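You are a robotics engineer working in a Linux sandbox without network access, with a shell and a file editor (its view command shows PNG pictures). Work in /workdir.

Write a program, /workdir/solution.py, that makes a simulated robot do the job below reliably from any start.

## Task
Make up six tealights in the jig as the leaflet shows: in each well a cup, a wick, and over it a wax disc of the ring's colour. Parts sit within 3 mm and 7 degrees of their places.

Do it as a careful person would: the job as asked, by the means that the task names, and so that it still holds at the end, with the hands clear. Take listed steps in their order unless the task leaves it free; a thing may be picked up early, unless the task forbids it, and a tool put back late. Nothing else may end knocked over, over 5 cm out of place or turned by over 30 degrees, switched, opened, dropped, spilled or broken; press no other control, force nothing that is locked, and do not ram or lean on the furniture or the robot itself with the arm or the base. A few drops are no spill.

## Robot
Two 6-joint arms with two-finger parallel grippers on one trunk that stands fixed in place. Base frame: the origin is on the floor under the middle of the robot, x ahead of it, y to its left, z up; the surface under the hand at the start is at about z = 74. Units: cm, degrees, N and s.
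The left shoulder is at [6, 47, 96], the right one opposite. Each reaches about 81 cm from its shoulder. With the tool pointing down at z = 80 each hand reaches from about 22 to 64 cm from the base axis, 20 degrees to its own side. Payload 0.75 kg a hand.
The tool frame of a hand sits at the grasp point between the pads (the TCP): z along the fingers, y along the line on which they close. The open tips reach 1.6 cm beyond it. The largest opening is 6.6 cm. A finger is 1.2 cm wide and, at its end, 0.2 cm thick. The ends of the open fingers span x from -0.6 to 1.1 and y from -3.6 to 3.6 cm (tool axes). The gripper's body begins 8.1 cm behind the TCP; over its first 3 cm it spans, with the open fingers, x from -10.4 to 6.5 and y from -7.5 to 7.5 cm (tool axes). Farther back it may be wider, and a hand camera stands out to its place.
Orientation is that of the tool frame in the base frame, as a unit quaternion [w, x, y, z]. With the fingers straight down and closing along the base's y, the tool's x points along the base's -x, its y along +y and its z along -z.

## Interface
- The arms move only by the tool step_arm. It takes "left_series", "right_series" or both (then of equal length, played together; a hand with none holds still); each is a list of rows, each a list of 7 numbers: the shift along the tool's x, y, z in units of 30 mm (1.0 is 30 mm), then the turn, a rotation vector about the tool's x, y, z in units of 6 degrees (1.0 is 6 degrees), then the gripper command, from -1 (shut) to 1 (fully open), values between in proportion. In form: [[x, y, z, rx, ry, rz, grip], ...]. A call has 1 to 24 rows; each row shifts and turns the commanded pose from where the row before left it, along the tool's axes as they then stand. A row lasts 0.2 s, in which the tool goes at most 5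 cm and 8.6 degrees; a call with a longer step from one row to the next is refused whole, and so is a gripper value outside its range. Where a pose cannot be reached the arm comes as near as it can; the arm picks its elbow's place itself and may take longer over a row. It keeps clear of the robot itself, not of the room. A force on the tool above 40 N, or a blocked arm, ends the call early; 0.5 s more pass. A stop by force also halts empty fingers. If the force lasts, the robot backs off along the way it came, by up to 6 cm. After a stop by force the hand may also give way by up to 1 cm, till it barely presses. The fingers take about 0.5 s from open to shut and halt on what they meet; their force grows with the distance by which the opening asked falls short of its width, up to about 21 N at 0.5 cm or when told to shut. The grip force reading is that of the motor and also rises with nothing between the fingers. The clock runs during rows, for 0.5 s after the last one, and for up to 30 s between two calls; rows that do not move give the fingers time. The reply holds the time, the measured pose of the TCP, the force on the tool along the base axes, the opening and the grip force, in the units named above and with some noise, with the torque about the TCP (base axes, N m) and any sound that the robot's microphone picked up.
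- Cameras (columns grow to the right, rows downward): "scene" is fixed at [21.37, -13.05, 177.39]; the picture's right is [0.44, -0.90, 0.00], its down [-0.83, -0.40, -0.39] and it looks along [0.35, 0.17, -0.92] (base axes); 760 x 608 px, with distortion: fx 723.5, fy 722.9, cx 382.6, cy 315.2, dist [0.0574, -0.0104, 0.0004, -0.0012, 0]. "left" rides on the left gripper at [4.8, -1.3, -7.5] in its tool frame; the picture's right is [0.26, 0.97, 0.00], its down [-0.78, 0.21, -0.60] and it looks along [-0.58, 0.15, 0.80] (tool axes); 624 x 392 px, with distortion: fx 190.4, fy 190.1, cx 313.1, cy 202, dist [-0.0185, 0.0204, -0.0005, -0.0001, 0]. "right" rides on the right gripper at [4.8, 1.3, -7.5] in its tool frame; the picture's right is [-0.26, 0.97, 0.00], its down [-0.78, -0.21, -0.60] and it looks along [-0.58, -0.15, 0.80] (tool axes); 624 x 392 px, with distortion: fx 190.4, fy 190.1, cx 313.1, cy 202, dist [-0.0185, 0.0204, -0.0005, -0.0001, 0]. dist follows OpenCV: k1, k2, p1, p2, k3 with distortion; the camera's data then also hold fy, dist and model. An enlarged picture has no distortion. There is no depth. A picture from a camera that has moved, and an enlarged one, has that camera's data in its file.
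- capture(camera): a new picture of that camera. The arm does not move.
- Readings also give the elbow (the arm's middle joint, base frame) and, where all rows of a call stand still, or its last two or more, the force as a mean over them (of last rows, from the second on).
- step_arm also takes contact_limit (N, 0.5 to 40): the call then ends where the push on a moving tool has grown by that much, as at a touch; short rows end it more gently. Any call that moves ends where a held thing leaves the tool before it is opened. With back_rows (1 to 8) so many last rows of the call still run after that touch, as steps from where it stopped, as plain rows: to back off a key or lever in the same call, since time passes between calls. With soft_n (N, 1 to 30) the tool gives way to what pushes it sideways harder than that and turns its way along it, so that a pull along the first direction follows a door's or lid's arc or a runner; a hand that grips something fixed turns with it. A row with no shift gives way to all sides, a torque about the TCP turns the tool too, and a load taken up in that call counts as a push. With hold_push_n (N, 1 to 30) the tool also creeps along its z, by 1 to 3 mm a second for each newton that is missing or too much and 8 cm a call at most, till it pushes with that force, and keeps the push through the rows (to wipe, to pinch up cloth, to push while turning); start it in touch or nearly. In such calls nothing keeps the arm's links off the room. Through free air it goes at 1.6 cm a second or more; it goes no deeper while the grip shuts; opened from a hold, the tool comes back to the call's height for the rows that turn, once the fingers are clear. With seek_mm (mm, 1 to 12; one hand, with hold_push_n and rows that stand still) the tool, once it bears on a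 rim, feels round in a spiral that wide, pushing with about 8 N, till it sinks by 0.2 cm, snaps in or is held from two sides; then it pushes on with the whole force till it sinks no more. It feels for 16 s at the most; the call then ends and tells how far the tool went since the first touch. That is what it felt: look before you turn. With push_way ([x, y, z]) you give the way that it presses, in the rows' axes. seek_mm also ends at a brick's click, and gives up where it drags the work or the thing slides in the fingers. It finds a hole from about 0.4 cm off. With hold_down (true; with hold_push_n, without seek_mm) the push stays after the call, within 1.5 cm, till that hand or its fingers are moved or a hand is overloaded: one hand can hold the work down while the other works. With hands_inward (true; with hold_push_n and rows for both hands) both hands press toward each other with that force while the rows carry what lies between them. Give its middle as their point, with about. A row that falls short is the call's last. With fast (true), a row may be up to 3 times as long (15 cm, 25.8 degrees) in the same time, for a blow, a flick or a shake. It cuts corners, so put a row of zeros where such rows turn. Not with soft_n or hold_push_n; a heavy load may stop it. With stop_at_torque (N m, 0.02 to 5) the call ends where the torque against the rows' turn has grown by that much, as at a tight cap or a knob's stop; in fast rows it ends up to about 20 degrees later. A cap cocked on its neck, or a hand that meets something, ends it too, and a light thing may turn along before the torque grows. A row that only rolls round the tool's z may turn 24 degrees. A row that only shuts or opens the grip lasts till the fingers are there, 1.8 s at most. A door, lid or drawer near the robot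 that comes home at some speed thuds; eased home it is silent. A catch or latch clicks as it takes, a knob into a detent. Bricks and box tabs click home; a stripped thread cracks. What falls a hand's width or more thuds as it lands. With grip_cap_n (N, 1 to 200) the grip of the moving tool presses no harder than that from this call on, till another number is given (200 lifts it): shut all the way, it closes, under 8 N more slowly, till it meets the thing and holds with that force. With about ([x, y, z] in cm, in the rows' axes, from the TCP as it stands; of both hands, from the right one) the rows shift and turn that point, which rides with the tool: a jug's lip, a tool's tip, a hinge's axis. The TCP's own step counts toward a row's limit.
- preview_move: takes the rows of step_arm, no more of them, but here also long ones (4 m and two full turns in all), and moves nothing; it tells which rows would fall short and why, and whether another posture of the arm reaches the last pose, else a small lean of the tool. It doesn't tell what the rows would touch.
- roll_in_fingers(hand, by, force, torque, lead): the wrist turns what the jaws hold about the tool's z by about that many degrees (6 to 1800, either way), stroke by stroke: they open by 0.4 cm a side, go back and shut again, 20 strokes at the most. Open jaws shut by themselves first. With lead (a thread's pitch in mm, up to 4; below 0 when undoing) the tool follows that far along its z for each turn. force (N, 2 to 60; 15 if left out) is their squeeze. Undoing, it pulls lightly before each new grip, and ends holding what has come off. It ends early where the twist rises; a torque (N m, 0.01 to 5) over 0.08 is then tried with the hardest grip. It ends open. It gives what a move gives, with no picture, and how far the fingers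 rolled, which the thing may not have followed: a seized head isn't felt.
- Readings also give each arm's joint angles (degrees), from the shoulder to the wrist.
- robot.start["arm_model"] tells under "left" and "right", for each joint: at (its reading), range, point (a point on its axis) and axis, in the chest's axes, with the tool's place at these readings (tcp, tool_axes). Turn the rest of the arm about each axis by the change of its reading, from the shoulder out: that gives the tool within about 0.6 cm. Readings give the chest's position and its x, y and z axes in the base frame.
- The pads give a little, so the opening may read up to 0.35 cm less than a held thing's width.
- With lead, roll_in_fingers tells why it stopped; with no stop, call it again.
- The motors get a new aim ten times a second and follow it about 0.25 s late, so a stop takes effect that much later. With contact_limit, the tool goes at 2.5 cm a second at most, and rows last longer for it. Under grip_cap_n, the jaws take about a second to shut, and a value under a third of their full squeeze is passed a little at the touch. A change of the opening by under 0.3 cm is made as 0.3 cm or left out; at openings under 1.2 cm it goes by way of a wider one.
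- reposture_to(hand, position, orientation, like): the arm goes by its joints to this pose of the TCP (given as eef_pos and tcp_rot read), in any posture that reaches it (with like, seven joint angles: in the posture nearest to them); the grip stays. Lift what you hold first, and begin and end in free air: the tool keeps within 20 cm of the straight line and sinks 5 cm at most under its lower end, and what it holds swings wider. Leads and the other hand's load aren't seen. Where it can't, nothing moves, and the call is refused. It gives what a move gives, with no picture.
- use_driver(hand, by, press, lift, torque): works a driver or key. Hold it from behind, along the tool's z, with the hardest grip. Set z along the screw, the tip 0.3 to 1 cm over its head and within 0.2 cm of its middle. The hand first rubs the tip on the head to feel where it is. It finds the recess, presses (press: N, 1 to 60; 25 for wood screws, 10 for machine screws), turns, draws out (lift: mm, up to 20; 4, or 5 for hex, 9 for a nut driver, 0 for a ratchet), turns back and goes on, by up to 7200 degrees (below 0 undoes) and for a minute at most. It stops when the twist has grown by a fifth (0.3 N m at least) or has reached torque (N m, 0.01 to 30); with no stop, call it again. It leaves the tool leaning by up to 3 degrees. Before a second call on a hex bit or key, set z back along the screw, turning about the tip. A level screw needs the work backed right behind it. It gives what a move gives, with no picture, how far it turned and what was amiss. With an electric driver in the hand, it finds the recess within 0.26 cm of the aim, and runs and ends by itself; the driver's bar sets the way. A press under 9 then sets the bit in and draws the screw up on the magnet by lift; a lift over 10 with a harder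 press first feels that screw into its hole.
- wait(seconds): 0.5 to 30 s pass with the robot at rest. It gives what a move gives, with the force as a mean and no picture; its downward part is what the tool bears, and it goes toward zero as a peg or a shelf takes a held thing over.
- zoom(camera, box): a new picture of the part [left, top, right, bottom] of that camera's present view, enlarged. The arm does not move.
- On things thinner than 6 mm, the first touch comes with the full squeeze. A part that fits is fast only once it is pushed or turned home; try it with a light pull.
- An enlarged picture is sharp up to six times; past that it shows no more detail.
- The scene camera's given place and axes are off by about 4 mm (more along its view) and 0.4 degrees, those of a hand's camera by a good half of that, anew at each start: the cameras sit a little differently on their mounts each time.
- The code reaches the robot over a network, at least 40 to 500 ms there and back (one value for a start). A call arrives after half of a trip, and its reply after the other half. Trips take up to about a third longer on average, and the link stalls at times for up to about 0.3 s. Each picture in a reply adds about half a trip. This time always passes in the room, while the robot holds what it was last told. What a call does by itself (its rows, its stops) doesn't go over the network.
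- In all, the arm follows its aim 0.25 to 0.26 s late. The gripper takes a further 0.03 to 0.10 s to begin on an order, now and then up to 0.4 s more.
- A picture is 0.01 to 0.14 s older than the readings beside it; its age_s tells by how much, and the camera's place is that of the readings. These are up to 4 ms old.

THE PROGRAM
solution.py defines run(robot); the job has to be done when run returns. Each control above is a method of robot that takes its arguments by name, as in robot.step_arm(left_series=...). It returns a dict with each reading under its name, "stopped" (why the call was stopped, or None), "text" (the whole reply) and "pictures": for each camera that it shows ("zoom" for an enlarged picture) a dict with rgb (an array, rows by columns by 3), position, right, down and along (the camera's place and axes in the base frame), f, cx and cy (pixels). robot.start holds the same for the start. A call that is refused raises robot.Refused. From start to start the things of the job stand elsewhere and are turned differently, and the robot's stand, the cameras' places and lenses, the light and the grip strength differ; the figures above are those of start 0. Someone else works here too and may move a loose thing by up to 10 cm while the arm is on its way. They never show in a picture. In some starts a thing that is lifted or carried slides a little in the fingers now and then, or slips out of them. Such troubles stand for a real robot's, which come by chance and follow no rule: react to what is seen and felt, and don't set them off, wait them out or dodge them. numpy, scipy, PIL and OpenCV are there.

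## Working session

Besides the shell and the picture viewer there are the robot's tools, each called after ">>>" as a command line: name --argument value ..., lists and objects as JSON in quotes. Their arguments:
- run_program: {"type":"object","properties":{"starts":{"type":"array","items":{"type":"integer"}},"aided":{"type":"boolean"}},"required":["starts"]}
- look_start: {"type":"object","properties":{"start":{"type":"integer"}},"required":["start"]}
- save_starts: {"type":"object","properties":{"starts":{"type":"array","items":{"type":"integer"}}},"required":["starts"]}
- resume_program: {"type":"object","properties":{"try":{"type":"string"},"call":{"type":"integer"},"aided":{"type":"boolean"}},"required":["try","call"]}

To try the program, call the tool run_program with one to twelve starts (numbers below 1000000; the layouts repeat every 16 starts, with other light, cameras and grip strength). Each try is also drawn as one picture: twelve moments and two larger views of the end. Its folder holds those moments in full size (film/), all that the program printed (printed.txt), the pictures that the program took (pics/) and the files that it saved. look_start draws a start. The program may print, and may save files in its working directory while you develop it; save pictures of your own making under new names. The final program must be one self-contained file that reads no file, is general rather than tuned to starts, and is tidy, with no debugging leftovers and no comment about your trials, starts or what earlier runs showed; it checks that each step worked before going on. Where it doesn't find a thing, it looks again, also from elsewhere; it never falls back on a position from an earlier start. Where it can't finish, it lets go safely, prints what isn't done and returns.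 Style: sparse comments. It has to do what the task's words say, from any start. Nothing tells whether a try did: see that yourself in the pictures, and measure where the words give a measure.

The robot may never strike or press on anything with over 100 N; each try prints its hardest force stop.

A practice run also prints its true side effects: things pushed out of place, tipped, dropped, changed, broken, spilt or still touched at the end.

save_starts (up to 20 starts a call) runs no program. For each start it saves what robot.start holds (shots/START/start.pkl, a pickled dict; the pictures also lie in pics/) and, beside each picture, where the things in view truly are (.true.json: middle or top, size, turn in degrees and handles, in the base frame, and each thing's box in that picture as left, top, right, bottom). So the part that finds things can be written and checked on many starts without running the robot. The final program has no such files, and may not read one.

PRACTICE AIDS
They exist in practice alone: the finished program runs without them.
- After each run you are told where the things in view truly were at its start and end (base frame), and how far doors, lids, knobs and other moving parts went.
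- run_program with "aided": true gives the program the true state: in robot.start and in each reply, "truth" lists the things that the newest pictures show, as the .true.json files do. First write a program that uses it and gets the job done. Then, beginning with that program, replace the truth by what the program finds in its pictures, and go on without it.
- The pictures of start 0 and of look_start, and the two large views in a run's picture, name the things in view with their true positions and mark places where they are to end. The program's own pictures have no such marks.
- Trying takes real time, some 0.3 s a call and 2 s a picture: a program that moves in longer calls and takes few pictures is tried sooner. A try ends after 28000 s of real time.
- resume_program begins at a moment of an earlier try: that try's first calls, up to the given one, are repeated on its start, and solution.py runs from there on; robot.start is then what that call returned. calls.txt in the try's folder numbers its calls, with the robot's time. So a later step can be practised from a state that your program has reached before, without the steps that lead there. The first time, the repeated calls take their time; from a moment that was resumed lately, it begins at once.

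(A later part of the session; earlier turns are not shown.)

```bash
cd /workdir && cat dev/p5*.py dev/p6*.py
```

```text
# ---------------------------------------------------------------- the table

def lattice(*ranges):
    return np.array(list(product(*(np.linspace(a, b, int(abs(b - a) / 1.3) + 1) for a, b in ranges))))


def finger_points():
    share = np.linspace(0, 1, 10)[:, None, None] ** 1.6
    rings = np.concatenate([TIP + share * (FINGER[1] - TIP), FINGER[2:], FINGER[None, 2:].mean(1)])
    between = [rings[:, :2] + share * (rings[:, 2:] - rings[:, :2]) for share in (0, 0.33, 0.67, 1)]
    return np.reshape(between, (-1, 3))


TIP = np.array([[x, y, 1.6] for x in (-0.6, 1.1) for y in (0, 0.3)])
FINGER_POINTS = finger_points()
BODY_POINTS = np.vstack([lattice((-4, 4), (-7.5, 7.5), (-8.1, -8.1)), lattice((-10.4, -4), (-3, 3), (-8.1, -8.1)),
                         lattice((-14, -14), (-3, 3), (-13, -13)), lattice((5, 6.4), (-2.7, 2.7), (-7.2, -7.2))])


class Table:
    """A height map of the table, its two mats and whatever else stands on it."""
    PITCH, CORNER, CELLS = 0.2, np.array([14.0, -62.0]), (380, 620)
    MAT, MAT_TOP = np.array([13.0, 11.0]), TABLE + 0.9

    def __init__(self, view, jig):
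        self.jig = jig
        self.points = np.dstack([self.CORNER + np.indices(self.CELLS).transpose(1, 2, 0) * self.PITCH,
                                 np.full(self.CELLS, self.MAT_TOP)])
        x, y = self.points[..., 0], self.points[..., 1]
        photo = cv2.GaussianBlur(view.colour(self.points), (0, 0), 1) + 1
        seen = view.shows(self.points) & (x > 30) & (x < 82) & ~self.inside(jig.p, jig.R, jig.HALF + 2)
        bare = np.median(photo[seen & (x < 38) & (abs(y) < 40)], axis=0)
        dark = np.where(photo.sum(-1) < 0.5 * bare.sum(), 1, -1).astype(np.float32) * seen
        self.floor = np.full(self.CELLS, TABLE)
        for _ in range(2):
            p, R, _ = align(self.mat_outline, *self.find_mat(dark), [view], (0.8, 0.5, 0.3), [1, 1, 1e5, 1e8, 1e8, 1])
            self.floor[self.inside(p, R, self.MAT)], dark[self.inside(p, R, self.MAT)] = self.MAT_TOP, -1
            seen &= ~self.inside(p, R, self.MAT + 1)
        tint = norm(photo / photo.sum(-1, keepdims=True) - bare / bare.sum(), axis=-1)
        other = cv2.morphologyEx(((tint > 0.018) & seen).astype(np.uint8), cv2.MORPH_CLOSE, np.ones((5, 5)))
        other = cv2.morphologyEx(other, cv2.MORPH_OPEN, np.ones((25, 25))) * (x > 38)
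        depth = cv2.distanceTransform(other, cv2.DIST_L2, 3) * self.PITCH
        # Behind the mats the leaflet leans back; other large things are taken for trays.
        self.back = x[self.floor > TABLE].max() + 3.5
        self.fixed = np.maximum.reduce([self.floor, TABLE + 1.7 * (x - self.back),
                                        TABLE + other * (x < self.back) * np.clip(2.2 + 0.6 * depth, 3, 7)])
        self.near = self.far = self.fixed
        self.sure = cv2.erode(self.floor, np.ones((5, 5)))

    def inside(self, p, R, half):
        return (abs((self.points - p) @ R[:, :2]) < half).all(-1)

    def find_mat(self, dark):
        small, best = np.ascontiguousarray(dark[::2, ::2]), (-np.inf,)
        offsets = (np.indices((101, 101)).transpose(1, 2, 0) - 50) * 2 * self.PITCH
        for yaw in rad(np.arange(-90, 90, 3)):
            beyond = (abs(offsets @ about(2, yaw)[:2, :2]) - self.MAT).max(-1)
            score = cv2.filter2D(small, -1, 2.0 * (beyond < 0) - (beyond < 2), borderType=cv2.BORDER_CONSTANT)
            i, j = np.unravel_index(score.argmax(), score.shape)
            best = max(best, (score[i, j], yaw, 2 * i, 2 * j))
        return self.points[best[2:]], about(2, best[1])

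    def mat_outline(self, p, R, view):
        sides, t = heading(np.arange(4) * np.pi / 2)[:, None], np.linspace(-0.95, 0.95, 30)[:, None]
        tangents = np.cross(UP, sides) + 0 * t
        points = p + ((sides + t * tangents) * np.r_[self.MAT, 0]).reshape(-1, 3) @ R.T
        seen = view.shows(points)
        return points[seen], (tangents.reshape(-1, 3) @ R.T)[seen], np.ones(seen.sum())

    def cell(self, points):
        index = np.clip(np.round((points[..., :2] - self.CORNER) / self.PITCH), 0, np.subtract(self.CELLS, 1))
        return tuple(np.moveaxis(index.astype(int), -1, 0))

    def ground(self, points):
        """The height of what a part at these points surely rests on."""
        local = ((points - self.jig.p) @ self.jig.R)[..., :2]
        in_well = norm(local[..., None, :] - Jig.WELLS[:, :2], axis=-1).min(-1) < 2.3
        on_jig = (abs(local) < Jig.HALF - 0.4).all(-1)
        return np.where(on_jig, Jig.TOP - Jig.DEPTH * in_well, self.sure[self.cell(points)])

    def on_mat(self, part):
        return self.sure[self.cell(part.middle)] > TABLE

    def hover(self, part):
        points = part.surface()
        return (points[:, 2] - self.ground(points)).min()

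    def rest(self, part, eye):
        """Slide the part along the line of sight till it lies on the ground."""
        ray = unit(part.middle - eye)
        for _ in range(2):
            part = replace(part, p=part.p - ray * self.hover(part) / ray[2])
        return part

    def heights(self, parts, with_jig=True):
        heights = self.fixed.copy()
        if with_jig:
            heights[self.inside(self.jig.p, self.jig.R, Jig.HALF)] = Jig.TOP
        for part in parts:
            points = part.surface()
            np.maximum.at(heights, self.cell(points), points[:, 2])
        return heights

    def gaps(self, heights):
        """Distance from each cell to the nearest thing on the table or to its front edge."""
        free = (heights <= TABLE) & (self.points[..., 0] > 20)
        return cv2.distanceTransform(free.astype(np.uint8), cv2.DIST_L2, 5) * self.PITCH

    def beware(self, heights):
        self.near, self.far = cv2.dilate(heights, np.ones((3, 3))) + 0.12, cv2.dilate(heights, np.ones((9, 9))) + 0.5

    def room(self, p, R, openings):
        """How far the hand stays above the heights to beware of, at each of these poses."""
        fingers = np.vstack([(FINGER_POINTS + [0, w / 2, 0]) * [1, side, 1] for w in openings for side in (-1, 1)])
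        gaps = []
        for points, heights in ((fingers, self.near), (BODY_POINTS, self.far)):
            points = p[:, None] + points @ np.swapaxes(R, 1, 2)
            gaps.append((points[..., 2] - heights[self.cell(points)]).min(1))
        return np.minimum(*gaps)


# ---------------------------------------------------------------- planning

def strain(arm, p, R):
    """How awkward these tool poses are for the arm; infinite where they are out of its reach."""
    cost, tilt = np.full(len(p), np.inf), angle_between(R[..., 2], -UP)
    near = (tilt < 66) & (arm.chain.margin(arm.chain.joints(p, R)) > -10)
    if near.any():
        q = arm.solve(p[near] + np.array([[UP * 0], [UP * 4]]), np.stack([R[near]] * 2))
        margin = arm.chain.margin(q).min(0)
        cost[near] = np.where(margin > 0, 3 / (abs(margin) + 1.5) + 0.4 * q[0, :, 5] ** 2 + 0.4 * q[0, :, 3] ** 2
                              + (tilt[near] / 45) ** 2, np.inf)
    return cost


def leans(arm, p, most=54):
    """Tool orientations at this point that lean every way, with the hand camera toward the shoulder."""
    bearing = about(2, arm.chain.joints(p, TOOL_DOWN)[0])
    return bearing @ swing(UP, cone((0.01, 1), *((tilt, 16) for tilt in range(6, most + 1, 6)))) @ TOOL_DOWN


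def holds(shape):
    """Ways to hold a part: tool poses in its frame, closing along its y, and the drawback of each."""
    rows = []
    for lean in np.arange(-150, 151, 7.5):
        R, slant = about(1, -rad(lean)) @ TOOL_DOWN, min(abs(lean), 180 - abs(lean))
        if shape is WICK:
            for height, (aside, depth) in product((1.1, 1.4, 1.8, 2.3), ((0.1, 0.3), (0.4, 0.13), (-0.35, 0.13))):
                p = height * UP - R @ [aside, 0, 1.6 - depth]
                foot = (np.linspace([-0.75, 0, 0.1], [0.75, 0, 0.1], 7) - p) @ R
                if not np.any((foot[:, 2] < 1.75) & (abs(foot[:, 0] - 0.25) < 1.35 - 0.22 * foot[:, 2])):
                    rows.append((p, R, (lean / 35) ** 2 + 2.3 - height + 6 * (0.3 - depth)))
        elif slant > 55:
            rows.append((shape.height / 2 * UP - 1.25 * R[:, 2], R, (lean / 25) ** 2))
        else:
            corner = TIP[-1 if R[2, 0] * R[2, 2] > 0 else 0, 0]
            touch = np.sign(corner) * 0.4 * min(slant / 25, 1)
            for level in (0.2, 0.35, 0.5, 0.65, 0.8):
                overlap = shape.height - level - abs(corner - touch) * np.sin(rad(slant))
                if overlap > 0.3:
                    height = shape.height - overlap if abs(lean) < 90 else overlap
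                    rows.append((height * UP - R @ [touch, 0, 1.6], R,
                                 (lean / 25) ** 2 + 10 * max(0.62 - overlap, 0) + 3 * abs(level - shape.uncovered)))
    return tuple(np.array(column) for column in zip(*rows))


def grasps(arm, table, part, slack):
    """Every hold turned round the part's axis, as tool poses with their costs."""
    p, R, _ = holds(part.shape)
    spins = upright(part.axis) @ about(2, rad(np.arange(0, 360, 10 if part.tilt > 10 else 15)))
    p, R = part.p + p @ np.swapaxes(spins, 1, 2), spins[:, None] @ R
    cost = strain(arm, p.reshape(-1, 3), R.reshape(-1, 3, 3)).reshape(p.shape[:2])
    fit = np.isfinite(cost)
    room = table.room(p[fit], R[fit], part.shape.openings)
    cost[fit] += np.where(room > -slack, 0.6 * np.exp(-np.maximum(room, 0) / 0.3) + 40 * np.maximum(-room, 0), np.inf)
    return p, R, cost


def deliveries(held, goal, tilt=0.0):
    """Tool poses that give the held part the goal's pose, but for a tilt that spares the wrist."""
    R = upright(goal.axis) @ upright(held.axis).T
    R = turn(unit(np.cross(R[:, 2], -UP)) * rad(tilt)) @ R
    R = turn(rad(np.arange(0, 360, 10))[:, None] * goal.axis) @ R
    return goal.p - R @ held.p, R


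def xy(z):
    return np.stack([z.real, z.imag], -1)


def slides(centre, yaw, contacts, ways, steps):
    """Where the jig goes, step by step, under a fingertip; plane vectors are complex numbers."""
    path, ways, gyration = [], ways * np.exp(1j * yaw) * Jig.STEP, Jig.GYRATION ** 2
    for _ in range(steps):
        lever = contacts * np.exp(1j * yaw)
        shift = (gyration * ways + lever * (ways * lever.conj()).real) / (gyration + abs(lever) ** 2)
        centre, yaw = centre + shift, yaw + (shift * lever.conj()).imag / gyration
        path.append((centre, yaw))
    return tuple(np.stack(column, -1) for column in zip(*path))


def handles(wells):
    """Where and which way a fingertip can push the jig: on its sides, and in the given wells."""
    rows = [(complex(*Jig.WELLS[well, :2]) + 2 * way, way, True)
            for well in wells for way in np.exp(1j * np.arange(16) * np.pi / 8)]
    for side, share, slant in product(range(4), np.linspace(-0.8, 0.8, 9), rad([-18, 0, 18])):
        out, half = 1j ** side, np.roll(Jig.HALF, side)
        rows.append((out * (half[0] + 1j * share * half[1]), -out * np.exp(1j * slant), False))
    return tuple(np.array(column) for column in zip(*rows))


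def next_stroke(table, gaps, shoulder, goal, remaining, wells):
    """The first stroke (point, way, length, in a well) of a cheap series that slides the jig to the goal."""
    contacts, ways, hooked = handles(wells)
    rim = [[x, y] for x, y in product(np.linspace(-1, 1, 21), np.linspace(-1, 1, 15)) if max(abs(x), abs(y)) == 1]
    rim, lengths = np.array(rim) * Jig.HALF @ [1, 1j], Jig.STEP * np.arange(1, 9)
    centre, yaw, cost, first = np.array([[complex(*table.jig.p[:2])]]), np.array([[table.jig.yaw]]), np.zeros(1), None
    best = (np.inf, 0, 0)
    for _ in range(6):
        point, way = centre + contacts * np.exp(1j * yaw), ways * np.exp(1j * yaw)
        out = (point[..., None] + way[..., None] * lengths) - complex(*shoulder[:2])
        reach = np.maximum(abs(out), abs(point - complex(*shoulder[:2]))[..., None])
        against = np.maximum(-(way[..., None] * out.conj()).real / abs(out), 0)
        ramp = against * np.maximum(reach - np.where(hooked, 55, 47)[:, None], 0)
        blocked = (reach > 69) | (~hooked & (gaps[table.cell(xy(point - way))] < 1.2))[..., None]
        centres, yaws = slides(centre, yaw, contacts, ways, len(lengths))
        gap = gaps[table.cell(xy(centres[..., None] + rim * np.exp(1j * yaws)[..., None]))].min(-1)
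        total = cost[:, None, None] + 1 + (np.maximum(reach - 55, 0) / 12) ** 2 + (ramp / 8) ** 2 + 100 * blocked \
            + np.cumsum(2 * np.maximum(0.7 + 0.12 * lengths - gap, 0) ** 2, -1)
        outlook = total + remaining(centres - goal[0], wrap(yaws - goal[1]))
        order = np.argsort(outlook, axis=None)[:400]
        spots = np.round(np.c_[xy(centres.flat[order]), 12 * yaws.flat[order]])
        picked = np.unravel_index(order[np.sort(np.unique(spots, axis=0, return_index=True)[1])[:14]], outlook.shape)
        first = np.c_[picked[1], picked[2]] if first is None else first[picked[0]]
        centre, yaw, cost = centres[picked][:, None], yaws[picked][:, None], total[picked]
        best = min(best, (2 * outlook[picked][0] - cost[0], *first[0]))
    point, way = (table.jig.R[:, :2] @ xy(z[best[1]]) for z in (contacts, ways))
    return table.jig.p + point, unit(way * [1, 1, 0]), lengths[best[2]], hooked[best[1]]


def unlike(R, like):
    """A cost for turning away from an orientation chosen before."""
    return 0 if like is None else 3 * np.sqrt(np.maximum(3 - (R * like).sum((-1, -2)), 0)) / 2


def centred(held):
    """The pose that a part takes between the closed fingers."""
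    middle, R = held.middle * [1, 0, 1], upright(unit(held.axis * [1, 0, 1]))
    return replace(held, p=middle - R[:, 2] * held.shape.height / 2, R=R)


# ---------------------------------------------------------------- the job

class Lost(Exception):
    """A thing is not where it was expected, or cannot be handled there."""


class Bench:
    """What is known of the work place, and the ways of looking at it."""

    def __init__(self, robot):
        self.arms, self.busy = [Arm(robot, side) for side in ('left', 'right')], None
        self.scene, self.jig, self.table = Scene(robot), Jig(), None
        self.loose, self.doubted, self.colours = [], [], []
        self.stacks, self.latest = [{} for _ in Jig.WELLS], None

    @property
    def placed(self):
        return [part.carried(self.jig.p, self.jig.R) for stack in self.stacks for part in stack.values()]

    def use(self, arm):
        if self.busy not in (None, arm):
            self.busy.park()
        self.busy = arm

    def nearest_arm(self, p):
        return min(self.arms, key=lambda arm: norm(p - arm.chain.shoulder))

    def lookout(self, arm, p):
        """The least tilted pose from which the hand camera looks down on what lies under this point."""
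        R = leans(arm, p)
        cost = strain(arm, np.tile(p, (len(R), 1)), R)
        if np.isinf(cost.min()):
            back = unit((arm.chain.shoulder - p) * [1, 1, 0])
            return self.lookout(arm, p + 2 * back)
        return p, R[cost.argmin()]

    def fit_jig(self, view, p, R, extra=(), **options):
        for part in [part.carried(p, R) for stack in self.stacks for part in stack.values()] + list(extra):
            view = view.without(part.surface(), 0.1)
        return self.jig.fit([view], p, R, **options)

    def find_jig(self):
        """Find the jig with the scene camera, which the first sight of it also sets level."""
        self.use(None)
        middle, first = np.array([46, 0, TABLE]), self.jig.p is None
        view = self.scene.look(cube(middle, np.array([28, 30, 0])))
        p, R, _ = self.jig.search(view, middle, 22, rad(np.arange(-90, 90, 1.5)) + (0 if first else self.jig.yaw))
        view = self.scene.look(cube(p, np.array([11, 11, 0])))
        p, R, quality = self.fit_jig(view, p, R)
        if quality < 0.25:
            raise Lost('the jig is not in sight')
        if first:
            rings = (p + Jig.WELLS @ R.T)[:, None] + 2.45 * heading(np.arange(24) * np.pi / 12)
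            redness = np.median(-np.diff(np.log(view.colour(rings) + 5))[..., 0], 1)
            self.white = np.median(redness)
            self.colours = [colour_name(value - self.white) for value in redness]
            p, R = self.scene.level(p, R, Jig.TOP)
        self.jig.place(np.r_[p[:2], Jig.TOP], R)

    def sight_jig(self, arm, reach, twist):
        """The jig's pose as the hand camera sees it, and that view."""
        view = arm.look(self.jig.bounds(1 + reach / 2))
        p, R, spans = self.jig.p, self.jig.R, (0.4, 0.25, 0.12, 0.06, 0.04)
        if reach:
            p, R, _ = self.jig.search(view, p, reach, self.jig.yaw + rad(np.arange(-twist, twist + 1)))
            spans = (0.8, 0.6) + spans
        p, R, quality = self.fit_jig(view, p, R, spans=spans)
        return (p, R, view) if quality > 0.3 else None

    def calibrate(self, arm, count):
        """Fit the arm's model to views of the jig from postures that differ widely."""
        self.use(arm)
        self.beware()
        arm.sightings, arm.opening = [], 6.6
        R = (leans(arm, self.jig.p, 36)[:, None] @ about(2, rad([-90, -45, 0, 45, 90]))).reshape(-1, 3, 3)
        p = self.jig.p - 10 * R[..., 2]
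        cost = np.where(self.table.room(p, R, [6.6]) > 3, strain(arm, p, R), np.inf)
        q, k = arm.solve(p, R) * [2, 2, 2, 1, 1, 0.5], cost.argmin()
        novelty = np.where(cost < cost[k] + 0.25 * count, np.inf, 0)
        for _ in range(count):
            arm.travel(p[k], R[k])
            sight = self.sight_jig(arm, 4 if len(arm.sightings) < 3 else 2, 8)
            if sight:
                place, axes, view = sight
                spin = self.jig.R @ axes.T
                arm.sightings.append((arm.q, self.jig.p + spin @ (view.position - place), spin @ view.axes))
                arm.calibrate()
            novelty = np.minimum(novelty, norm(q - q[k], axis=1))
            k = novelty.argmax()
        if len(arm.sightings) < 0.7 * count:
            raise Lost('the hand camera does not find the jig')

    def sift(self, view, centre, reach, axes, shapes=SHAPES):
        """The parts that a view shows near the centre."""
        found = []
        for shape in shapes:
            for guess in match(shape, axes[shape], view, centre, reach, int(reach * (2.4 if shape is WICK else 0.7))):
                part = self.table.rest(guess, view.position)
                if guess.score < 0.15 or self.table.fixed[self.table.cell(part.p)] > TABLE + 3.4:
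                    continue
                part = self.table.rest(refine(part, [view], stiffness=(4, 4, 400, 30, 30, 30)), view.position)
                if part.score > 0.35 and plausible(part, view, self.table.on_mat(part)):
                    found.append(self.coloured(part, view))
        return found

    def well_under(self, part):
        distance = norm((self.jig.wells - part.middle)[:, :2], axis=1)
        return distance.argmin() if distance.min() < 2.6 else None

    def coloured(self, part, view):
        if part.shape is DISC:
            return replace(part, colour=colour_name(np.median(-np.diff(face(part, view))[:, 0]) - self.white))
        return part

    def adopt(self, found):
        """Keep the likeliest sightings, as many of each kind as are still to be placed."""
        found = [replace(part, score=part.score - 0.2 * sum(norm(part.middle - spot) < 1.5 for spot in self.doubted))
                 for part in found if not self.accounted(part)]
        found = distinct([part for part in found if part.score > 0.25])
        self.loose = [part for shape in SHAPES for part in
                      [part for part in found if part.shape is shape][:len(self.lacking(shape))]]

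    def accounted(self, part):
        """Whether a sighting is only that of something already placed, or of the well itself."""
        well = self.well_under(part)
        if well is None:
            return False
        if part.shape is WICK and part.tilt > 12:
            return part.score < 0.5
        return part.shape in self.stacks[well] or part.score < 0.55 or (
            part.shape is DISC and WICK not in self.stacks[well] and part.middle[2] < Jig.TOP + 0.5)

    def lacking(self, shape):
        return [well for well, stack in enumerate(self.stacks) if shape not in stack]

    def survey(self):
        self.find_jig()
        if self.table is None:
            self.table = Table(self.scene.look(cube(np.array([52, 0, TABLE]), np.array([24, 56, 0]))), self.jig)
        found = []
        for x, y in product((31, 48, 65), np.arange(-42.5, 45, 17)):
            centre = np.array([x, y, TABLE + 1.5])
            found += self.sift(self.scene.look(cube(centre, np.array([11, 11, 1.5]))), centre, 12.5, USUAL_AXES)
        self.adopt(found + [part for part in self.loose if self.well_under(part) is not None])

    def wanted(self, shape):
        """Each loose part of this kind with each well that it could go into."""
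        return [(part, well) for part in self.loose for well in self.lacking(shape)
                if part.shape is shape and part.colour in ('', self.colours[well])]

    def search(self, shape):
        """Go over the table with the hand cameras, from where a part was last handled, till one is found."""
        spots = [np.array([x, y, TABLE + 1.5]) for x, y in product(range(24, 75, 10), range(-50, 51, 10))
                 if x < self.table.back]
        for centre in sorted([*self.jig.wells, *spots], key=lambda spot: norm(spot - self.latest)):
            arm = self.nearest_arm(centre + 15 * np.sign(self.latest[1]) * np.eye(3)[1])
            self.use(arm)
            arm.opening = 6.6
            arm.travel(*self.lookout(arm, centre + 13 * UP), 88)
            found = self.sift(arm.look(cube(centre, np.array([9, 9, 1]))), centre, 7.5, ANY_AXES, [shape])
            self.adopt(self.loose + [part for part in found if part.score > 0.5])
            if self.wanted(shape):
                return
        raise Lost(f'no {shape.name} in sight')

    def identify(self, part, views, reach=2.5):
        """The part's pose as the views show it, near where it was."""
        shape, stiffness = part.shape, (4, 4, 4 if len(views) > 1 else 400, 10, 10, 10)
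        well = self.well_under(part)
        part = replace(part, in_cup=well is not None and CUP in self.stacks[well] and shape is WICK)
        for axes in (USUAL_AXES, ANY_AXES):
            guesses = [part] + [self.table.rest(guess, view.position) for view in views
                                for guess in match(shape, axes[shape], view, part.middle, reach, 3, part.in_cup)]
            fits = [refine(guess, views, (0.4, 0.25, 0.15, 0.1, 0.06), stiffness) for guess in guesses]
            fits = [fit for fit in fits
                    if fit.score > 0.45 and any(plausible(fit, view, self.table.on_mat(fit)) for view in views)]
            if fits:
                best = max(fits, key=lambda fit: fit.score - 0.2 * max(abs(self.table.hover(fit)) - 0.3, 0))
                return replace(best, colour=part.colour)
        self.doubted.append(part.middle)
        raise Lost(f'no {shape.name} there')

    def seat(self, shape, well):
        """The part as it is to sit in the well: a wick or disc goes by the cup."""
        centre = self.stacks[well][CUP].p if CUP in self.stacks[well] else Jig.WELLS[well]
        return Part(shape, np.r_[centre[:2], shape.seat - Jig.DEPTH], np.eye(3)).carried(self.jig.p, self.jig.R)

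    def claim(self, part, views):
        """Count the part as placed if the views show it seated in the well under it."""
        shape, well = part.shape, self.well_under(part)
        if well is None or len(self.stacks[well]) != SHAPES.index(shape) or part.colour not in ('', self.colours[well]):
            return False
        seat = replace(self.seat(shape, well), in_cup=shape is not CUP, colour=part.colour)
        if shape is DISC:
            stem = self.stacks[well][WICK].carried(self.jig.p, self.jig.R).p + np.outer([1.35, WICK.height], UP)
            views = [view.without(stem, 0.13) for view in views]
        fit = refine(seat, views, (0.2, 0.12, 0.08, 0.06), (4, 4, 4) + (1e5 if shape is DISC else 10,) * 3)
        self.fit = fit
        offset = fit.middle - seat.middle
        if fit.score < 0.4 or fit.tilt > 5 or norm(offset[:2]) > 0.22 or abs(offset[2]) > 0.2:
            return False
        self.stacks[well][shape] = fit.relative(self.jig.p, self.jig.R)
        return True

    def audit(self):
        """Strike out the tealights that the scene camera does not show."""
        self.find_jig()
        view = self.scene.look(self.jig.bounds(1))
        for stack, colour in zip(self.stacks, self.colours):
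            if DISC in stack and self.coloured(stack[DISC].carried(self.jig.p, self.jig.R), view).colour != colour:
                del stack[DISC]

    def beware(self, well=None, shift=0.0):
        """Set the obstacles for the hand, but for the wick of that well."""
        placed = [part.carried(self.jig.p, self.jig.R) for k, stack in enumerate(self.stacks)
                  for part in stack.values() if k != well or part.shape is CUP]
        self.table.beware(self.table.heights(self.loose + placed) + shift)
```

```bash
cd /workdir && cat dev/p7*.py dev/dbg.py dev/e14.py dev/ld.py dev/lg.sh
```

```text
class Job(Bench):
    """The handling."""
    HOVER = TABLE + 7.2
    WORK = np.array([33.0, 0.0, Jig.TOP])  # where both arms reach all wells from above

    def __init__(self, robot):
        super().__init__(robot)
        self.troubles = Lost, Stopped, robot.Refused
        self.home = self.held = None

    def shove(self, arm, goal, tolerance, twist):
        """Slide the jig with a fingertip till it is at the goal (place, yaw) within the tolerances."""
        def remaining(offset, turned):
            return np.maximum(abs(offset) - tolerance / 2, 0) / 3.5 + np.maximum(deg(abs(turned)) - twist / 2, 0) / 12

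        self.use(arm)
        goal = complex(*goal[0][:2]), goal[1]
        for _ in range(18):
            if abs(complex(*self.jig.p[:2]) - goal[0]) < tolerance and deg(abs(wrap(self.jig.yaw - goal[1]))) < twist:
                return
            gaps = self.table.gaps(self.table.heights(self.loose, with_jig=False))
            point, way, length, hooked = next_stroke(self.table, gaps, arm.chain.shoulder, goal, remaining, self.lacking(CUP))
            self.stroke(arm, point, way, length, hooked)
            self.jig.p = self.jig.p + 0.7 * length * way
            self.follow_jig(arm)
        raise Lost('the jig does not slide into place')

    def stroke(self, arm, point, way, length, hooked):
        """One push or pull. A pull makes the soft arm rise, so it bears down as the load comes on."""
        R = leans(arm, point)
        tips = np.vstack([TIP, TIP * [1, -1, 1]]) @ np.swapaxes(R, 1, 2)
        offset = -tips.mean(1) * [1, 1, 0] - (tips[..., 2].min(1) + (0.55 if hooked else 0.9))[:, None] * UP
        lead = ((tips + offset[:, None]) @ way).max(1)[:, None] * way
        start, end = point + offset - (2 * way if hooked else lead + 0.6 * way), point + offset - lead + length * way
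        self.table.beware(self.table.heights(self.loose + self.placed, with_jig=False))
        cost = sum(strain(arm, p, R) + 40 * np.maximum(-self.table.room(p, R, [0]), 0) for p in (start, end + 1.5 * way))
        k = np.argmin(cost + (np.maximum((0 if hooked else 0.3) - R[..., 2] @ way, 0) / 0.2) ** 2)
        start, end, R, arm.opening = start[k], end[k], R[k], 0.0
        arm.travel(start + 4 * UP, R, 82)
        arm.move(start, R, 1.2, learn=False)
        against = max(way @ unit((arm.chain.shoulder - point) * [1, 1, 0]), 0)
        press = (2.5 * against + 0.3 * hooked) * UP
        try:
            aim = end + (0.8 + 2 * against) * way - press
            arm.move([start + way, start + (1 + 2 * against) * way - press, aim], R, 0.6, learn=False)
            short = (end - arm.pose()[0]) @ way
            if short > 0.4:
                arm.move(aim + min(short, 1.5) * way, R, 0.6, learn=False)
        except Stopped:
            pass
        back = arm.pose()[0] - 0.5 * way
        arm.move([back, back + 4.5 * UP], R, learn=False)

    def follow_jig(self, arm):
        arm.opening, back = 6.6, unit((arm.chain.shoulder - self.jig.p) * [1, 1, 0])
        arm.travel(*self.lookout(arm, self.jig.p + 10 * UP + 3 * back), 82)
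        sight = self.sight_jig(arm, 5, 35)
        if sight:
            self.jig.place(*sight[:2])
        else:
            self.find_jig()
            self.use(arm)

    def over(self, p):
        return np.r_[p[:2], max(p[2] + 2.5, self.HOVER)]

    def look_aside(self, arm, p, R, side, centre, half):
        """A view of what is at the centre from beside the pose."""
        p = p + side * unit(R[:, 1] * [1, 1, 0]) - R[:, 0] * [1, 1, 0]
        arm.travel(arm.within_reach(p, R), R, self.height_for(arm, p))
        return arm.look(cube(centre, half))

    def height_for(self, arm, p):
        return self.HOVER + (3 if norm(arm.pose()[0] - p) > 10 else 0)

    def choose_grasp(self, arm, part, well, like):
        """The best tool pose on the part, by preference one that can also seat it."""
        shape, seat = part.shape, self.seat(part.shape, well)
        self.beware(well)
        onward = grasps(arm, self.table, replace(seat, p=seat.p + (shape.drop - 0.05) * UP), 0)[2].min(0)
        self.beware(shift=np.clip(self.table.hover(part), -0.3, 0.3))
        for slack in (0.1, 0.4):
            p, R, cost = grasps(arm, self.table, part, slack)
            cost += holds(shape)[2] + np.minimum(onward, 7) + unlike(R, like)
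            if np.isfinite(cost.min()):
                best = np.unravel_index(cost.argmin(), cost.shape)
                return p[best], R[best]
        self.doubted.append(part.middle)
        raise Lost(f'no room to grip the {shape.name}')

    def pick(self, arm, part, well):
        """Take the part up, unless a close look shows that it sits in a well already."""
        self.use(arm)
        arm.opening, (p, R), like = 5.0, self.lookout(arm, self.over(part.middle) + 2 * UP), None
        if self.well_under(part) is not None:
            part = self.examine(arm, part, p, R)
            if part is None:
                return
        views = [self.look_aside(arm, p, R, 4.5 * arm.outward, part.middle, 3.5)]
        for attempt in range(4):
            part = self.identify(part, views)
            p, R = self.choose_grasp(arm, part, well, like)
            if attempt == 3 or attempt and unlike(R, like) < 0.3 and norm(arm.pose()[0] - self.over(p)) < 1.5:
                break
            arm.travel(self.over(p), R, self.HOVER)
            views, like = [views[0], arm.look(cube(part.middle, 2.5))], R
        arm.fingers(part.shape.openings[0])
        way = unit(UP - R[2, 1] * R[:, 1])
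        arm.move([p + 1.8 * way, p + 0.4 * way], R, 1.2)
        arm.settle(p, 0.1, 0.06, 5)
        self.held = centred(replace(part, in_cup=False).relative(*arm.pose()))
        arm.fingers(0, part.shape.squeeze)
        arm.move([p + way, self.over(p)], R, 1.2)
        self.inspect(arm)

    def inspect(self, arm):
        """Look where the part is in the fingers."""
        part = self.held.carried(*arm.pose())
        view = arm.look(cube(part.middle, 2))
        p, R, quality = align(part.outline, part.p, part.R, [view], (0.3, 0.18, 0.1, 0.06), [100] * 3 + [2000] * 3)
        part = replace(part, p=p, R=R, score=quality)
        if max(quality, agreement(part, [view])) < 0.4 or abs(arm.width - part.shape.openings[1]) > 0.6:
            raise Lost(f'the {part.shape.name} is not in the fingers as it was')
        self.held = part.relative(*arm.pose())

    def choose_delivery(self, arm, held, goal, drop, like=None, tilt=0):
        """Tool poses that bring the held part to the goal, or as near over it as the hand has room, and their costs."""
        p, R = deliveries(held, goal, tilt)
        if tilt:
            p = p + (goal.p[2] - held.carried(p[0], R[0]).surface()[:, 2].min()) * UP
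        lift = np.maximum(-self.table.room(p, R, held.shape.openings), 0)
        return p + lift[:, None] * UP, R, np.where(lift < drop, strain(arm, p, R) + 4 * lift + unlike(R, like), np.inf)

    def release(self, arm, R):
        """Let go, and look where the part has come to rest."""
        part, p, self.held = self.held.carried(*arm.pose()), arm.pose()[0], None
        self.latest = part.p
        arm.fingers(part.shape.openings[0])
        arm.move([p + UP, self.over(p)], R, 1.2)
        part = self.examine(arm, self.table.rest(part, part.middle + UP), self.over(p), R)
        if part:
            self.loose.append(part)

    def examine(self, arm, part, p, R, patient=True):
        """Look at a part from both sides; gives it as it lies, or nothing if it is now counted as placed."""
        arm.opening, well = 5.5, self.well_under(part)
        views = [self.look_aside(arm, p, R, side, part.middle, 2.6) for side in (4, -4)]
        if self.claim(part, views):
            return None
        part = self.identify(part, views)
        if patient and part.shape is DISC and well is not None and WICK in self.stacks[well]:
            offset = part.middle - self.seat(DISC, well).middle
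            if norm(offset[:2]) < 0.45 and offset[2] < 1.4 and part.tilt < 20:
                self.tamp(arm, well)
                return self.examine(arm, part, p, R, False)
        return part

    def tamp(self, arm, well):
        """Press a disc home with a fingertip on each side of its wick."""
        p, R = self.lookout(arm, self.seat(DISC, well).p + (DISC.height + 1.6) * UP)
        p = p + 1.6 * (-UP - R[:, 2])
        arm.opening = 1.6
        arm.travel(self.over(p), R, self.HOVER)
        arm.settle(self.over(p), 0.1, 0.3)
        arm.move([p + UP, p - 0.5 * UP], R, 0.6, learn=False)
        arm.move(self.over(p), R, 1.2, learn=False)

    def set_aside(self, arm):
        """Stand the part on a free spot within easy reach, or else lay it there so that the next grip can."""
        held, gaps, points = self.held, self.table.gaps(self.table.heights(self.loose)), self.table.points
        reach = norm(points[..., :2] - arm.chain.shoulder[:2], axis=-1)
        merit = np.minimum(gaps, 9) - 0.5 * abs(reach - 42) - 0.3 * abs(norm(points - self.jig.p, axis=-1) - 25)
        spot = Part(held.shape, np.r_[points.reshape(-1, 3)[merit.argmax(), :2], TABLE + 0.1], np.eye(3))
        self.beware()
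        for tilt in (0, 8, 16, 24, 32, 45, 60, 75, 90, 100):
            p, R, cost = self.choose_delivery(arm, held, spot, 0.15, tilt=tilt)
            if tilt > 40 and held.shape is WICK:
                for k in np.flatnonzero(np.isfinite(cost))[::2]:
                    lying = Part(WICK, spot.p + 0.65 * UP, upright(unit(R[k] @ held.axis * [1, 1, 0]) * 0.98 - 0.19 * UP))
                    cost[k] += min((grasps(arm, self.table, lying, 0.1)[2] + holds(WICK)[2]).min(), 50) - 100
            if np.isfinite(cost.min()):
                break
        else:
            raise Lost(f'no way to set the {held.shape.name} down')
        p, R = p[cost.argmin()], R[cost.argmin()]
        arm.travel(self.over(p), R)
        arm.move(p + 0.4 * UP, R, 1.2)
        arm.settle(p, 0.3, 0.08, 4)
        self.release(arm, R)

    def check_jig(self, arm, well):
        """Look at the jig past the held part."""
        part = self.held.carried(*arm.pose())
        view = arm.look(cube(self.jig.wells[well], np.array([6, 6, 0])))
        p, R, quality = self.fit_jig(view, self.jig.p, self.jig.R, [part], stiffness=(1, 1, 1, 1e7, 1e7, 3e4))
        if quality < 0.25:
            raise Lost('the jig has been moved')
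        self.jig.place(p, R)

    def wick_tip(self, well, views):
        views = [view.without(self.held.carried(*view.tool).surface(), 0.1) for view in views]
        wick = self.stacks[well].pop(WICK).carried(self.jig.p, self.jig.R)
        if not self.claim(wick, views):
            self.loose.append(wick)
            raise Lost('the wick no longer stands in its place')
        wick = self.stacks[well][WICK].carried(self.jig.p, self.jig.R)
        return wick.p + WICK.height * wick.axis

    def insert(self, arm, well):
        """Seat the held part in the well or, where this grip does not allow it, set it down for another."""
        shape, R = self.held.shape, None
        for stage in range(2):
            self.beware(well)
            seat = self.seat(shape, well)
            p, R, cost = self.choose_delivery(arm, self.held, seat, shape.drop + 0.1 * stage, R)
            if np.isinf(cost.min()):
                return self.set_aside(arm)
            p, R = p[cost.argmin()], R[cost.argmin()]
            if stage:
                break
            above = p + (self.HOVER + 0.2 - self.held.carried(p, R).p[2] - 1.4 * (shape is not DISC)) * UP
            if shape is DISC:
                views = [self.look_aside(arm, above, R, side, seat.p + 1.5 * UP, 2) for side in (4, -4)]
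            arm.travel(above, R, self.height_for(arm, above))
            self.check_jig(arm, well)
            self.inspect(arm)
        end = self.held.carried(p, R).p
        if shape is CUP:
            stations = [(seat.p + (Jig.DEPTH + 0.25) * UP, 0.06, 0.15), (end + 0.03 * UP, 0.12, 0.1)]
        elif shape is WICK:
            stations = [(seat.p + 1.8 * UP, 0.3, 0.5), (np.r_[end[:2], max(end[2], seat.p[2] + 0.2)], 0.04, 0.08)]
        else:
            tip = self.wick_tip(well, views)
            stations = [(tip + 0.2 * UP, 0.04, 0.1), (tip - 0.6 * UP, 0.3, 0.5),
                        (seat.p + (CUP.height - shape.seat + 0.2) * UP, 0.06, 0.12), (end, 0.12, 0.08)]
        for point, sideways, upward in stations:
            R = arm.pose()[1]
            arm.move(point - R @ self.held.p, R, 0.8)
            arm.settle(point, sideways, upward, point=self.held.p)
            self.peek(arm)
        self.release(arm, R)

    def peek(self, arm):
        pass

    def transfer(self, shape):
        """Take the nearest part of this kind one step nearer to its well."""
        def effort(task):
            shoulder = self.nearest_arm(task[0].p).chain.shoulder
            return norm(task[0].p - shoulder) + 0.1 * norm(self.jig.wells[task[1]] - shoulder)

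        if not self.wanted(shape):
            self.search(shape)
        part, well = min(self.wanted(shape), key=effort)
        arm, self.latest = self.nearest_arm(part.p), part.p
        self.loose.remove(part)
        self.pick(arm, part, well)
        if self.held:
            self.insert(arm, well)

    def get_clear(self):
        """After a mishap, lift the hand and set down what it may still hold."""
        arm = self.busy
        if arm:
            p, R = arm.pose()
            self.latest = p
            arm.move(self.over(p), R, 1.2, learn=False)
            arm.sync()
            if self.held and abs(arm.width - self.held.shape.openings[1]) < 2:
                self.set_aside(arm)
            self.held = None

    def persist(self, step, done, patience):
        """Repeat a step till the work is done, taking stock anew after each mishap."""
        shaken, best, idle = False, 0, 0
        while not done() and idle < patience:
            try:
                if shaken:
                    self.get_clear()
                    self.find_jig() if len(self.loose + self.placed) == 18 else self.survey()
                shaken = False
                step()
            except self.troubles as trouble:
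                print(trouble)
                shaken = True
            best, idle = max(best, len(self.placed)), 0 if len(self.placed) > best else idle + 1
        return done()

    def begin(self):
        for arm in self.arms:
            arm.sync()
            arm.come_round()
            arm.park()
        self.survey()
        self.home, self.latest = (self.jig.p, self.jig.yaw), self.jig.p

    def advance(self):
        if norm(self.jig.p - self.WORK) > 4:
            arm = self.nearest_arm(self.jig.p)
            if not arm.sightings:
                self.calibrate(arm, 4)
            self.shove(arm, (self.WORK, self.home[1]), 2.6, 20)
        for arm in self.arms:
            if len(arm.sightings) < 7:
                self.find_jig()
                self.calibrate(arm, 10)
        self.transfer(next(shape for shape in SHAPES if self.lacking(shape)))

    def jig_is_home(self):
        return norm(self.jig.p - self.home[0]) < 2.5 and deg(abs(wrap(self.jig.yaw - self.home[1]))) < 14

    def put_jig_back(self):
        self.shove(self.nearest_arm(self.home[0]), self.home, 1.5, 8)
        self.audit()

    def do(self):
        if not self.persist(self.begin, lambda: self.home is not None, 3):
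            print('Not done: nothing is made up, as the jig was not found.')
            return
        for _ in range(2):
            finished = self.persist(self.advance, lambda: not self.lacking(DISC), 14)
            self.persist(self.get_clear, lambda: self.held is None, 3)
            self.persist(self.put_jig_back, self.jig_is_home, 4)
            if not finished or not self.lacking(DISC):
                break
        if not self.jig_is_home():
            print('Not done: the jig is not back in its place.')
        self.persist(lambda: self.use(None), lambda: self.busy is None, 3)
        for shape in SHAPES:
            if self.lacking(shape):
                print(f'Not done: {len(self.lacking(shape))} of the wells lack their {shape.name}.')


def run(robot):
    Job(robot).do()


# ---- development only
import pickle, time, json
np.set_printoptions(precision=2, suppress=True, linewidth=200)
LOG = []; SENDS = []
def pack(v):
    if isinstance(v, View): return ('view', cv2.imencode('.jpg', np.clip(v.image + .5, 0, 255).astype(np.uint8), [1, 97, cv2.IMWRITE_JPEG_SAMPLING_FACTOR, cv2.IMWRITE_JPEG_SAMPLING_FACTOR_444])[1], v.position, v.axes, v.f, v.centre, np.packbits(v.free))
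    if isinstance(v, Part): return ('part', v.shape.name, v.p, v.R, v.score, v.colour, v.in_cup)
    if isinstance(v, list): return [pack(x) for x in v]
    return v
def keep(tag, **kw):
    LOG.append((tag, {k: pack(v) for k, v in kw.items()}))
def dump():
    keep('sends', s=tuple(SENDS))
    pickle.dump(LOG, open('log.pkl', 'wb'))
def say(*a):
    print('%4d %5.0f' % (len(LOG), NOW[0]), *[('%.2f' % x if isinstance(x, (float, np.floating)) else x) for x in a])
NOW = [0, None]
def wrapm(cls, name, after):
    f = getattr(cls, name)
    def g(self, *a, **k):
        r = f(self, *a, **k); after(self, r, *a, **k); return r
    setattr(cls, name, g)
def _read(s, r, *a): NOW[0] = r.get('t', NOW[0]); NOW[1] = r
wrapm(Arm, 'read', _read)
wrapm(Arm, 'look', lambda s, v, *a: keep('look', v=v, side=s.side, tool=s.pose(), width=s.width, t=NOW[0]))
wrapm(Scene, 'look', lambda s, v, *a: keep('scene', v=v))
Part.__repr__ = lambda s: '<%s%s %s t%.0f@%.0f s%.2f>' % (s.colour[:1], s.shape.name, s.p, s.tilt, deg(np.arctan2(s.axis[1], s.axis[0])), s.score)
def truth(robot):
    return robot.capture(camera='scene').get('truth')
def trace():
    def ident(s, r, part, views, *a): say('  ident', r, 'hover %.2f' % s.table.hover(r)); keep('ident', part=r, prior=part, n=len(views))
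    wrapm(Bench, 'identify', ident)
    fi = Job.inspect
    def insp(s, arm):
        held = s.held; fi(s, arm); r = s.held
        say('  held', r.p, 'beta %.0f' % angle_between(r.axis, -UP), 'd', r.p - held.p, '%.1f deg' % angle_between(r.axis, held.axis), 's%.2f' % r.score, 'w', arm.width)
        keep('held', part=r.carried(*arm.pose()), prior=held.carried(*arm.pose()))
    Job.inspect = insp
    def cg(s, r, arm, part, *a):
        h = part.relative(*r); say('  grasp', arm.side, 'tilt %.0f beta %.0f' % (angle_between(r[1][:, 2], -UP), angle_between(h.axis, -UP)), h.p, 'q', deg(arm.solve(*r)).round(), 'room', s.table.room(r[0][None], r[1][None], part.shape.openings))
    wrapm(Job, 'choose_grasp', cg)
    def st(s, r, p, *a, point=np.zeros(3), **k):
        t, R = s.pose(); say('    settle', r, 10 * (t + R @ point - p), a)
    wrapm(Arm, 'settle', st)
    def sd(s, r, part, views):
        well = s.well_under(part)
        if well is not None and hasattr(s, 'fit'):
            say('SEATED' if r else 'NOT SEATED', well, s.fit, 'off', s.fit.middle - s.seat(part.shape, well).middle); keep('claim', part=s.fit, ok=r)
    wrapm(Job, 'claim', sd)
    def sv(s, r):
        say('survey', s.jig.p, deg(s.jig.yaw), [int(sum(p.shape is h and p.score > .5 for p in s.loose)) for h in SHAPES], [len(s.lacking(h)) for h in SHAPES])
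        keep('survey', loose=s.loose, jig=(s.jig.p, s.jig.R), colours=s.colours, white=s.white)
        if not any(t == 'table' for t, _ in LOG): keep('table', floor=s.table.floor.astype('f4'), fixed=s.table.fixed.astype('f4'), back=s.table.back)
    wrapm(Bench, 'survey', sv)
    fs = Arm.send
    def send(s, commands, **k):
        try: fs(s, commands, **k)
        except Stopped as e: say('STOPPED', e); raise
        finally: SENDS.append((len(LOG), s.side, len(commands), s.aim, s.command, s.q, s.lag(s.q), NOW[1][s.side + '_ft_force']))
    Arm.send = send
    wrapm(Job, 'tamp', lambda *a: say('set aside', 'TAMP'))
    def sa(s, r, arm): say('set aside')
    wrapm(Job, 'set_aside', sa)
    def stroked(s, r, arm, point, way, length, hooked):
        say('stroke', point, way[:2], length, hooked, 'from', s.jig.p, deg(s.jig.yaw))
    wrapm(Job, 'stroke', stroked)
    f = Bench.fit_jig
    def fj(s, view, p, R, extra=(), **k):
        r = f(s, view, p, R, extra, **k)
        if len(extra): say('  jig d', r[0] - p, '%.2f deg q%.2f' % (deg(rotvec(r[1] @ R.T)[2]), r[2]))
        return r
    Bench.fit_jig = fj
    def cal(s, r):
        q, position, axes = (np.array(c) for c in zip(*s.sightings)); p, R = s.camera(q); spin = rotvec(R @ np.swapaxes(axes, 1, 2))
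        shift = p - position + np.cross(spin, 12 * axes[..., 2])
        say('cal', s.side, len(q), deg(q[-1]).round(), 'rms mm %.2f deg %.2f' % (10 * shift.std(), deg(spin.std())))
    wrapm(Arm, 'calibrate', cal)

def summary(job):
    print(' ' * 2000)
    print('t %.0f' % NOW[0], 'placed', len(job.placed), 'events:', '; '.join(EVENTS)[:800])
EVENTS = []
_print = print
def print(*a):
    if len(a) == 1 and (isinstance(a[0], Exception) or str(a[0]).startswith('Not done')): EVENTS.append('%d %s' % (len(LOG), a[0]))
    if any(isinstance(x, str) and x in ('NOT SEATED', 'STOPPED', 'set aside') for x in a): EVENTS.append('%d %s' % (len(LOG), ' '.join(map(str, a[1:3]))[:50]))
    _print(*a)
def run(robot):
  try:
    job=Job(robot); trace()
    job.do()
    keep('end',v=job.scene.look(job.jig.bounds(1)))
    summary(job)
  finally: dump()
import pickle,sys,glob,time,numpy as np,cv2
sys.path.insert(0,'/workdir/dev')
from plot import *
import os
for f in sorted(glob.glob('/workdir/dev/p[0-9]_*.py')): exec(compile(open(f).read(),f,'exec'))
np.set_printoptions(precision=2,suppress=True,linewidth=220)
Part.__repr__ = lambda s: '<%s%s %s t%.0f@%.0f s%.2f>' % (s.colour[:1], s.shape.name, s.p, s.tilt, deg(np.arctan2(s.axis[1], s.axis[0])), s.score)
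def unpack(v):
    if isinstance(v,list): return [unpack(x) for x in v]
    if isinstance(v,tuple) and len(v) and isinstance(v[0],str):
        if v[0]=='part': return Part({'cup':CUP,'wick':WICK,'disc':DISC}[v[1]],*v[2:])
        if v[0]=='view':
            im=v[1] if v[1].ndim==3 else cv2.imdecode(v[1],1); sh=im.shape[:2]
            return View(im.astype(np.float32),*v[2:6],np.unpackbits(v[6])[:sh[0]*sh[1]].reshape(sh) if len(v)>6 else np.pad(np.ones(np.subtract(sh,6),np.uint8),3))
    return v
class Log:
    def __init__(s,run): s.L=pickle.load(open(glob.glob(f'/workdir/runs/{run}*/log.pkl')[0],'rb'))
    def __len__(s): return len(s.L)
    def __getitem__(s,i):
        d={k:unpack(v) for k,v in s.L[i][1].items()}
        if 'tool' in d: d['v'].tool=d['tool']
        return d
    def tags(s,t): return [i for i,x in enumerate(s.L) if x[0]==t]
load=Log
def bgr(v,g=0.7): return np.ascontiguousarray((255*(np.clip(v.image,0,255)/255)**g).astype(np.uint8)[...,::-1])
def dots(im,v,P,c=(0,0,255),r=1):
    for u in v.project(np.reshape(P,(-1,3))): cv2.circle(im,(int(round(u[0]*8)),int(round(u[1]*8))),r*8,c,-1,cv2.LINE_AA,3)
    return im
def label(im,t): cv2.putText(im,str(t),(3,14),0,.45,(0,255,255)); return im
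def show(L,items,path,n=4,half=2.8,scale=62,raw=False):
    """items: (look index, part index or Part or None)"""
    ims=[]
    for i,j in items:
        v=L[i]['v']; part=L[j]['part'] if isinstance(j,int) else j
        if isinstance(part,Part): pv=v.patch(part.middle,half,scale)
        else: pv=v.patch(part,half,scale)
        im=bgr(pv); im[pv.free==0]=(im[pv.free==0]*0.75).astype(np.uint8)
        if isinstance(part,Part) and not raw: dots(im,pv,part.shape.outline(part.p,part.R,pv)[0])
        ims.append(label(im,'%d %s'%(i,'%.2f'%agreement(part,[v]) if isinstance(part,Part) else '')))
    grid(ims,n,path)
def rh_map(items,rs,hs):
    """edge strength along circles (r,h) about the part's axis; items: (view, p, R)"""
    out=np.zeros((len(hs),len(rs))); ang=np.linspace(0,2*np.pi,90,endpoint=False)
    for v,p,R in items:
        o=heading(ang)@R.T; t=heading(ang+np.pi/2)@R.T
        for a,h in enumerate(hs):
            P=p+h*R[:,2]+rs[:,None,None]*o
            n=unit(np.cross(P-v.position,t))
            c=norm(v.colour(P+0.015*n)-v.colour(P-0.015*n),axis=-1); c=c/(c+20)
            out[a]+=(c*v.shows(P)).mean(1)
    return out/len(items)
def rh_show(M,rs,hs,k=4):
    im=cv2.resize((255*(M-M.min())/np.ptp(M)).astype(np.uint8),None,fx=k,fy=k,interpolation=cv2.INTER_CUBIC); im=cv2.cvtColor(im,8)[::-1].copy()
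    from scipy.ndimage import maximum_filter
    pk=np.argwhere((M==maximum_filter(M,9))&(M>M.min()+0.45*np.ptp(M)))
    for a,b in pk: cv2.putText(im,'%.2f,%.2f'%(rs[b],hs[a]),(max(0,b*k-70),max(10,im.shape[0]-a*k-6)),0,.4,(0,255,255))
    print([(round(rs[b],3),round(hs[a],2),round(M[a,b],2)) for a,b in pk])
    return im
def tile(L,i,c=None,part=None,half=2.4,scale=58,g=0.85):
    while L.L[i][0] not in ('look','scene','end'): i+=1
    v=L[i]['v']
    if c is None: c=part.middle if part else L[i]['tool'][0]+L[i]['tool'][1]@[0.1,0,2.6]
    pv=v.patch(np.array(c,float),half,scale); im=bgr(pv,g); im[pv.free==0]=(im[pv.free==0]*0.75).astype(np.uint8)
    if part: dots(im,pv,part.outline(part.p,part.R,pv)[0])
    return label(im,'%d %s'%(i,'%.2f'%agreement(part,[v]) if part else ''))
#!/bin/sh
# lg.sh run from to
awk -v a=$2 -v b=$3 '{ if ($1 ~ /^[0-9]+$/) n=$1; if (n>=a && n<=b) print }' /workdir/runs/$1/printed.txt | grep -v "^  *$\|^t [0-9]" | sed 's/   */ /g' | cut -c1-150
```

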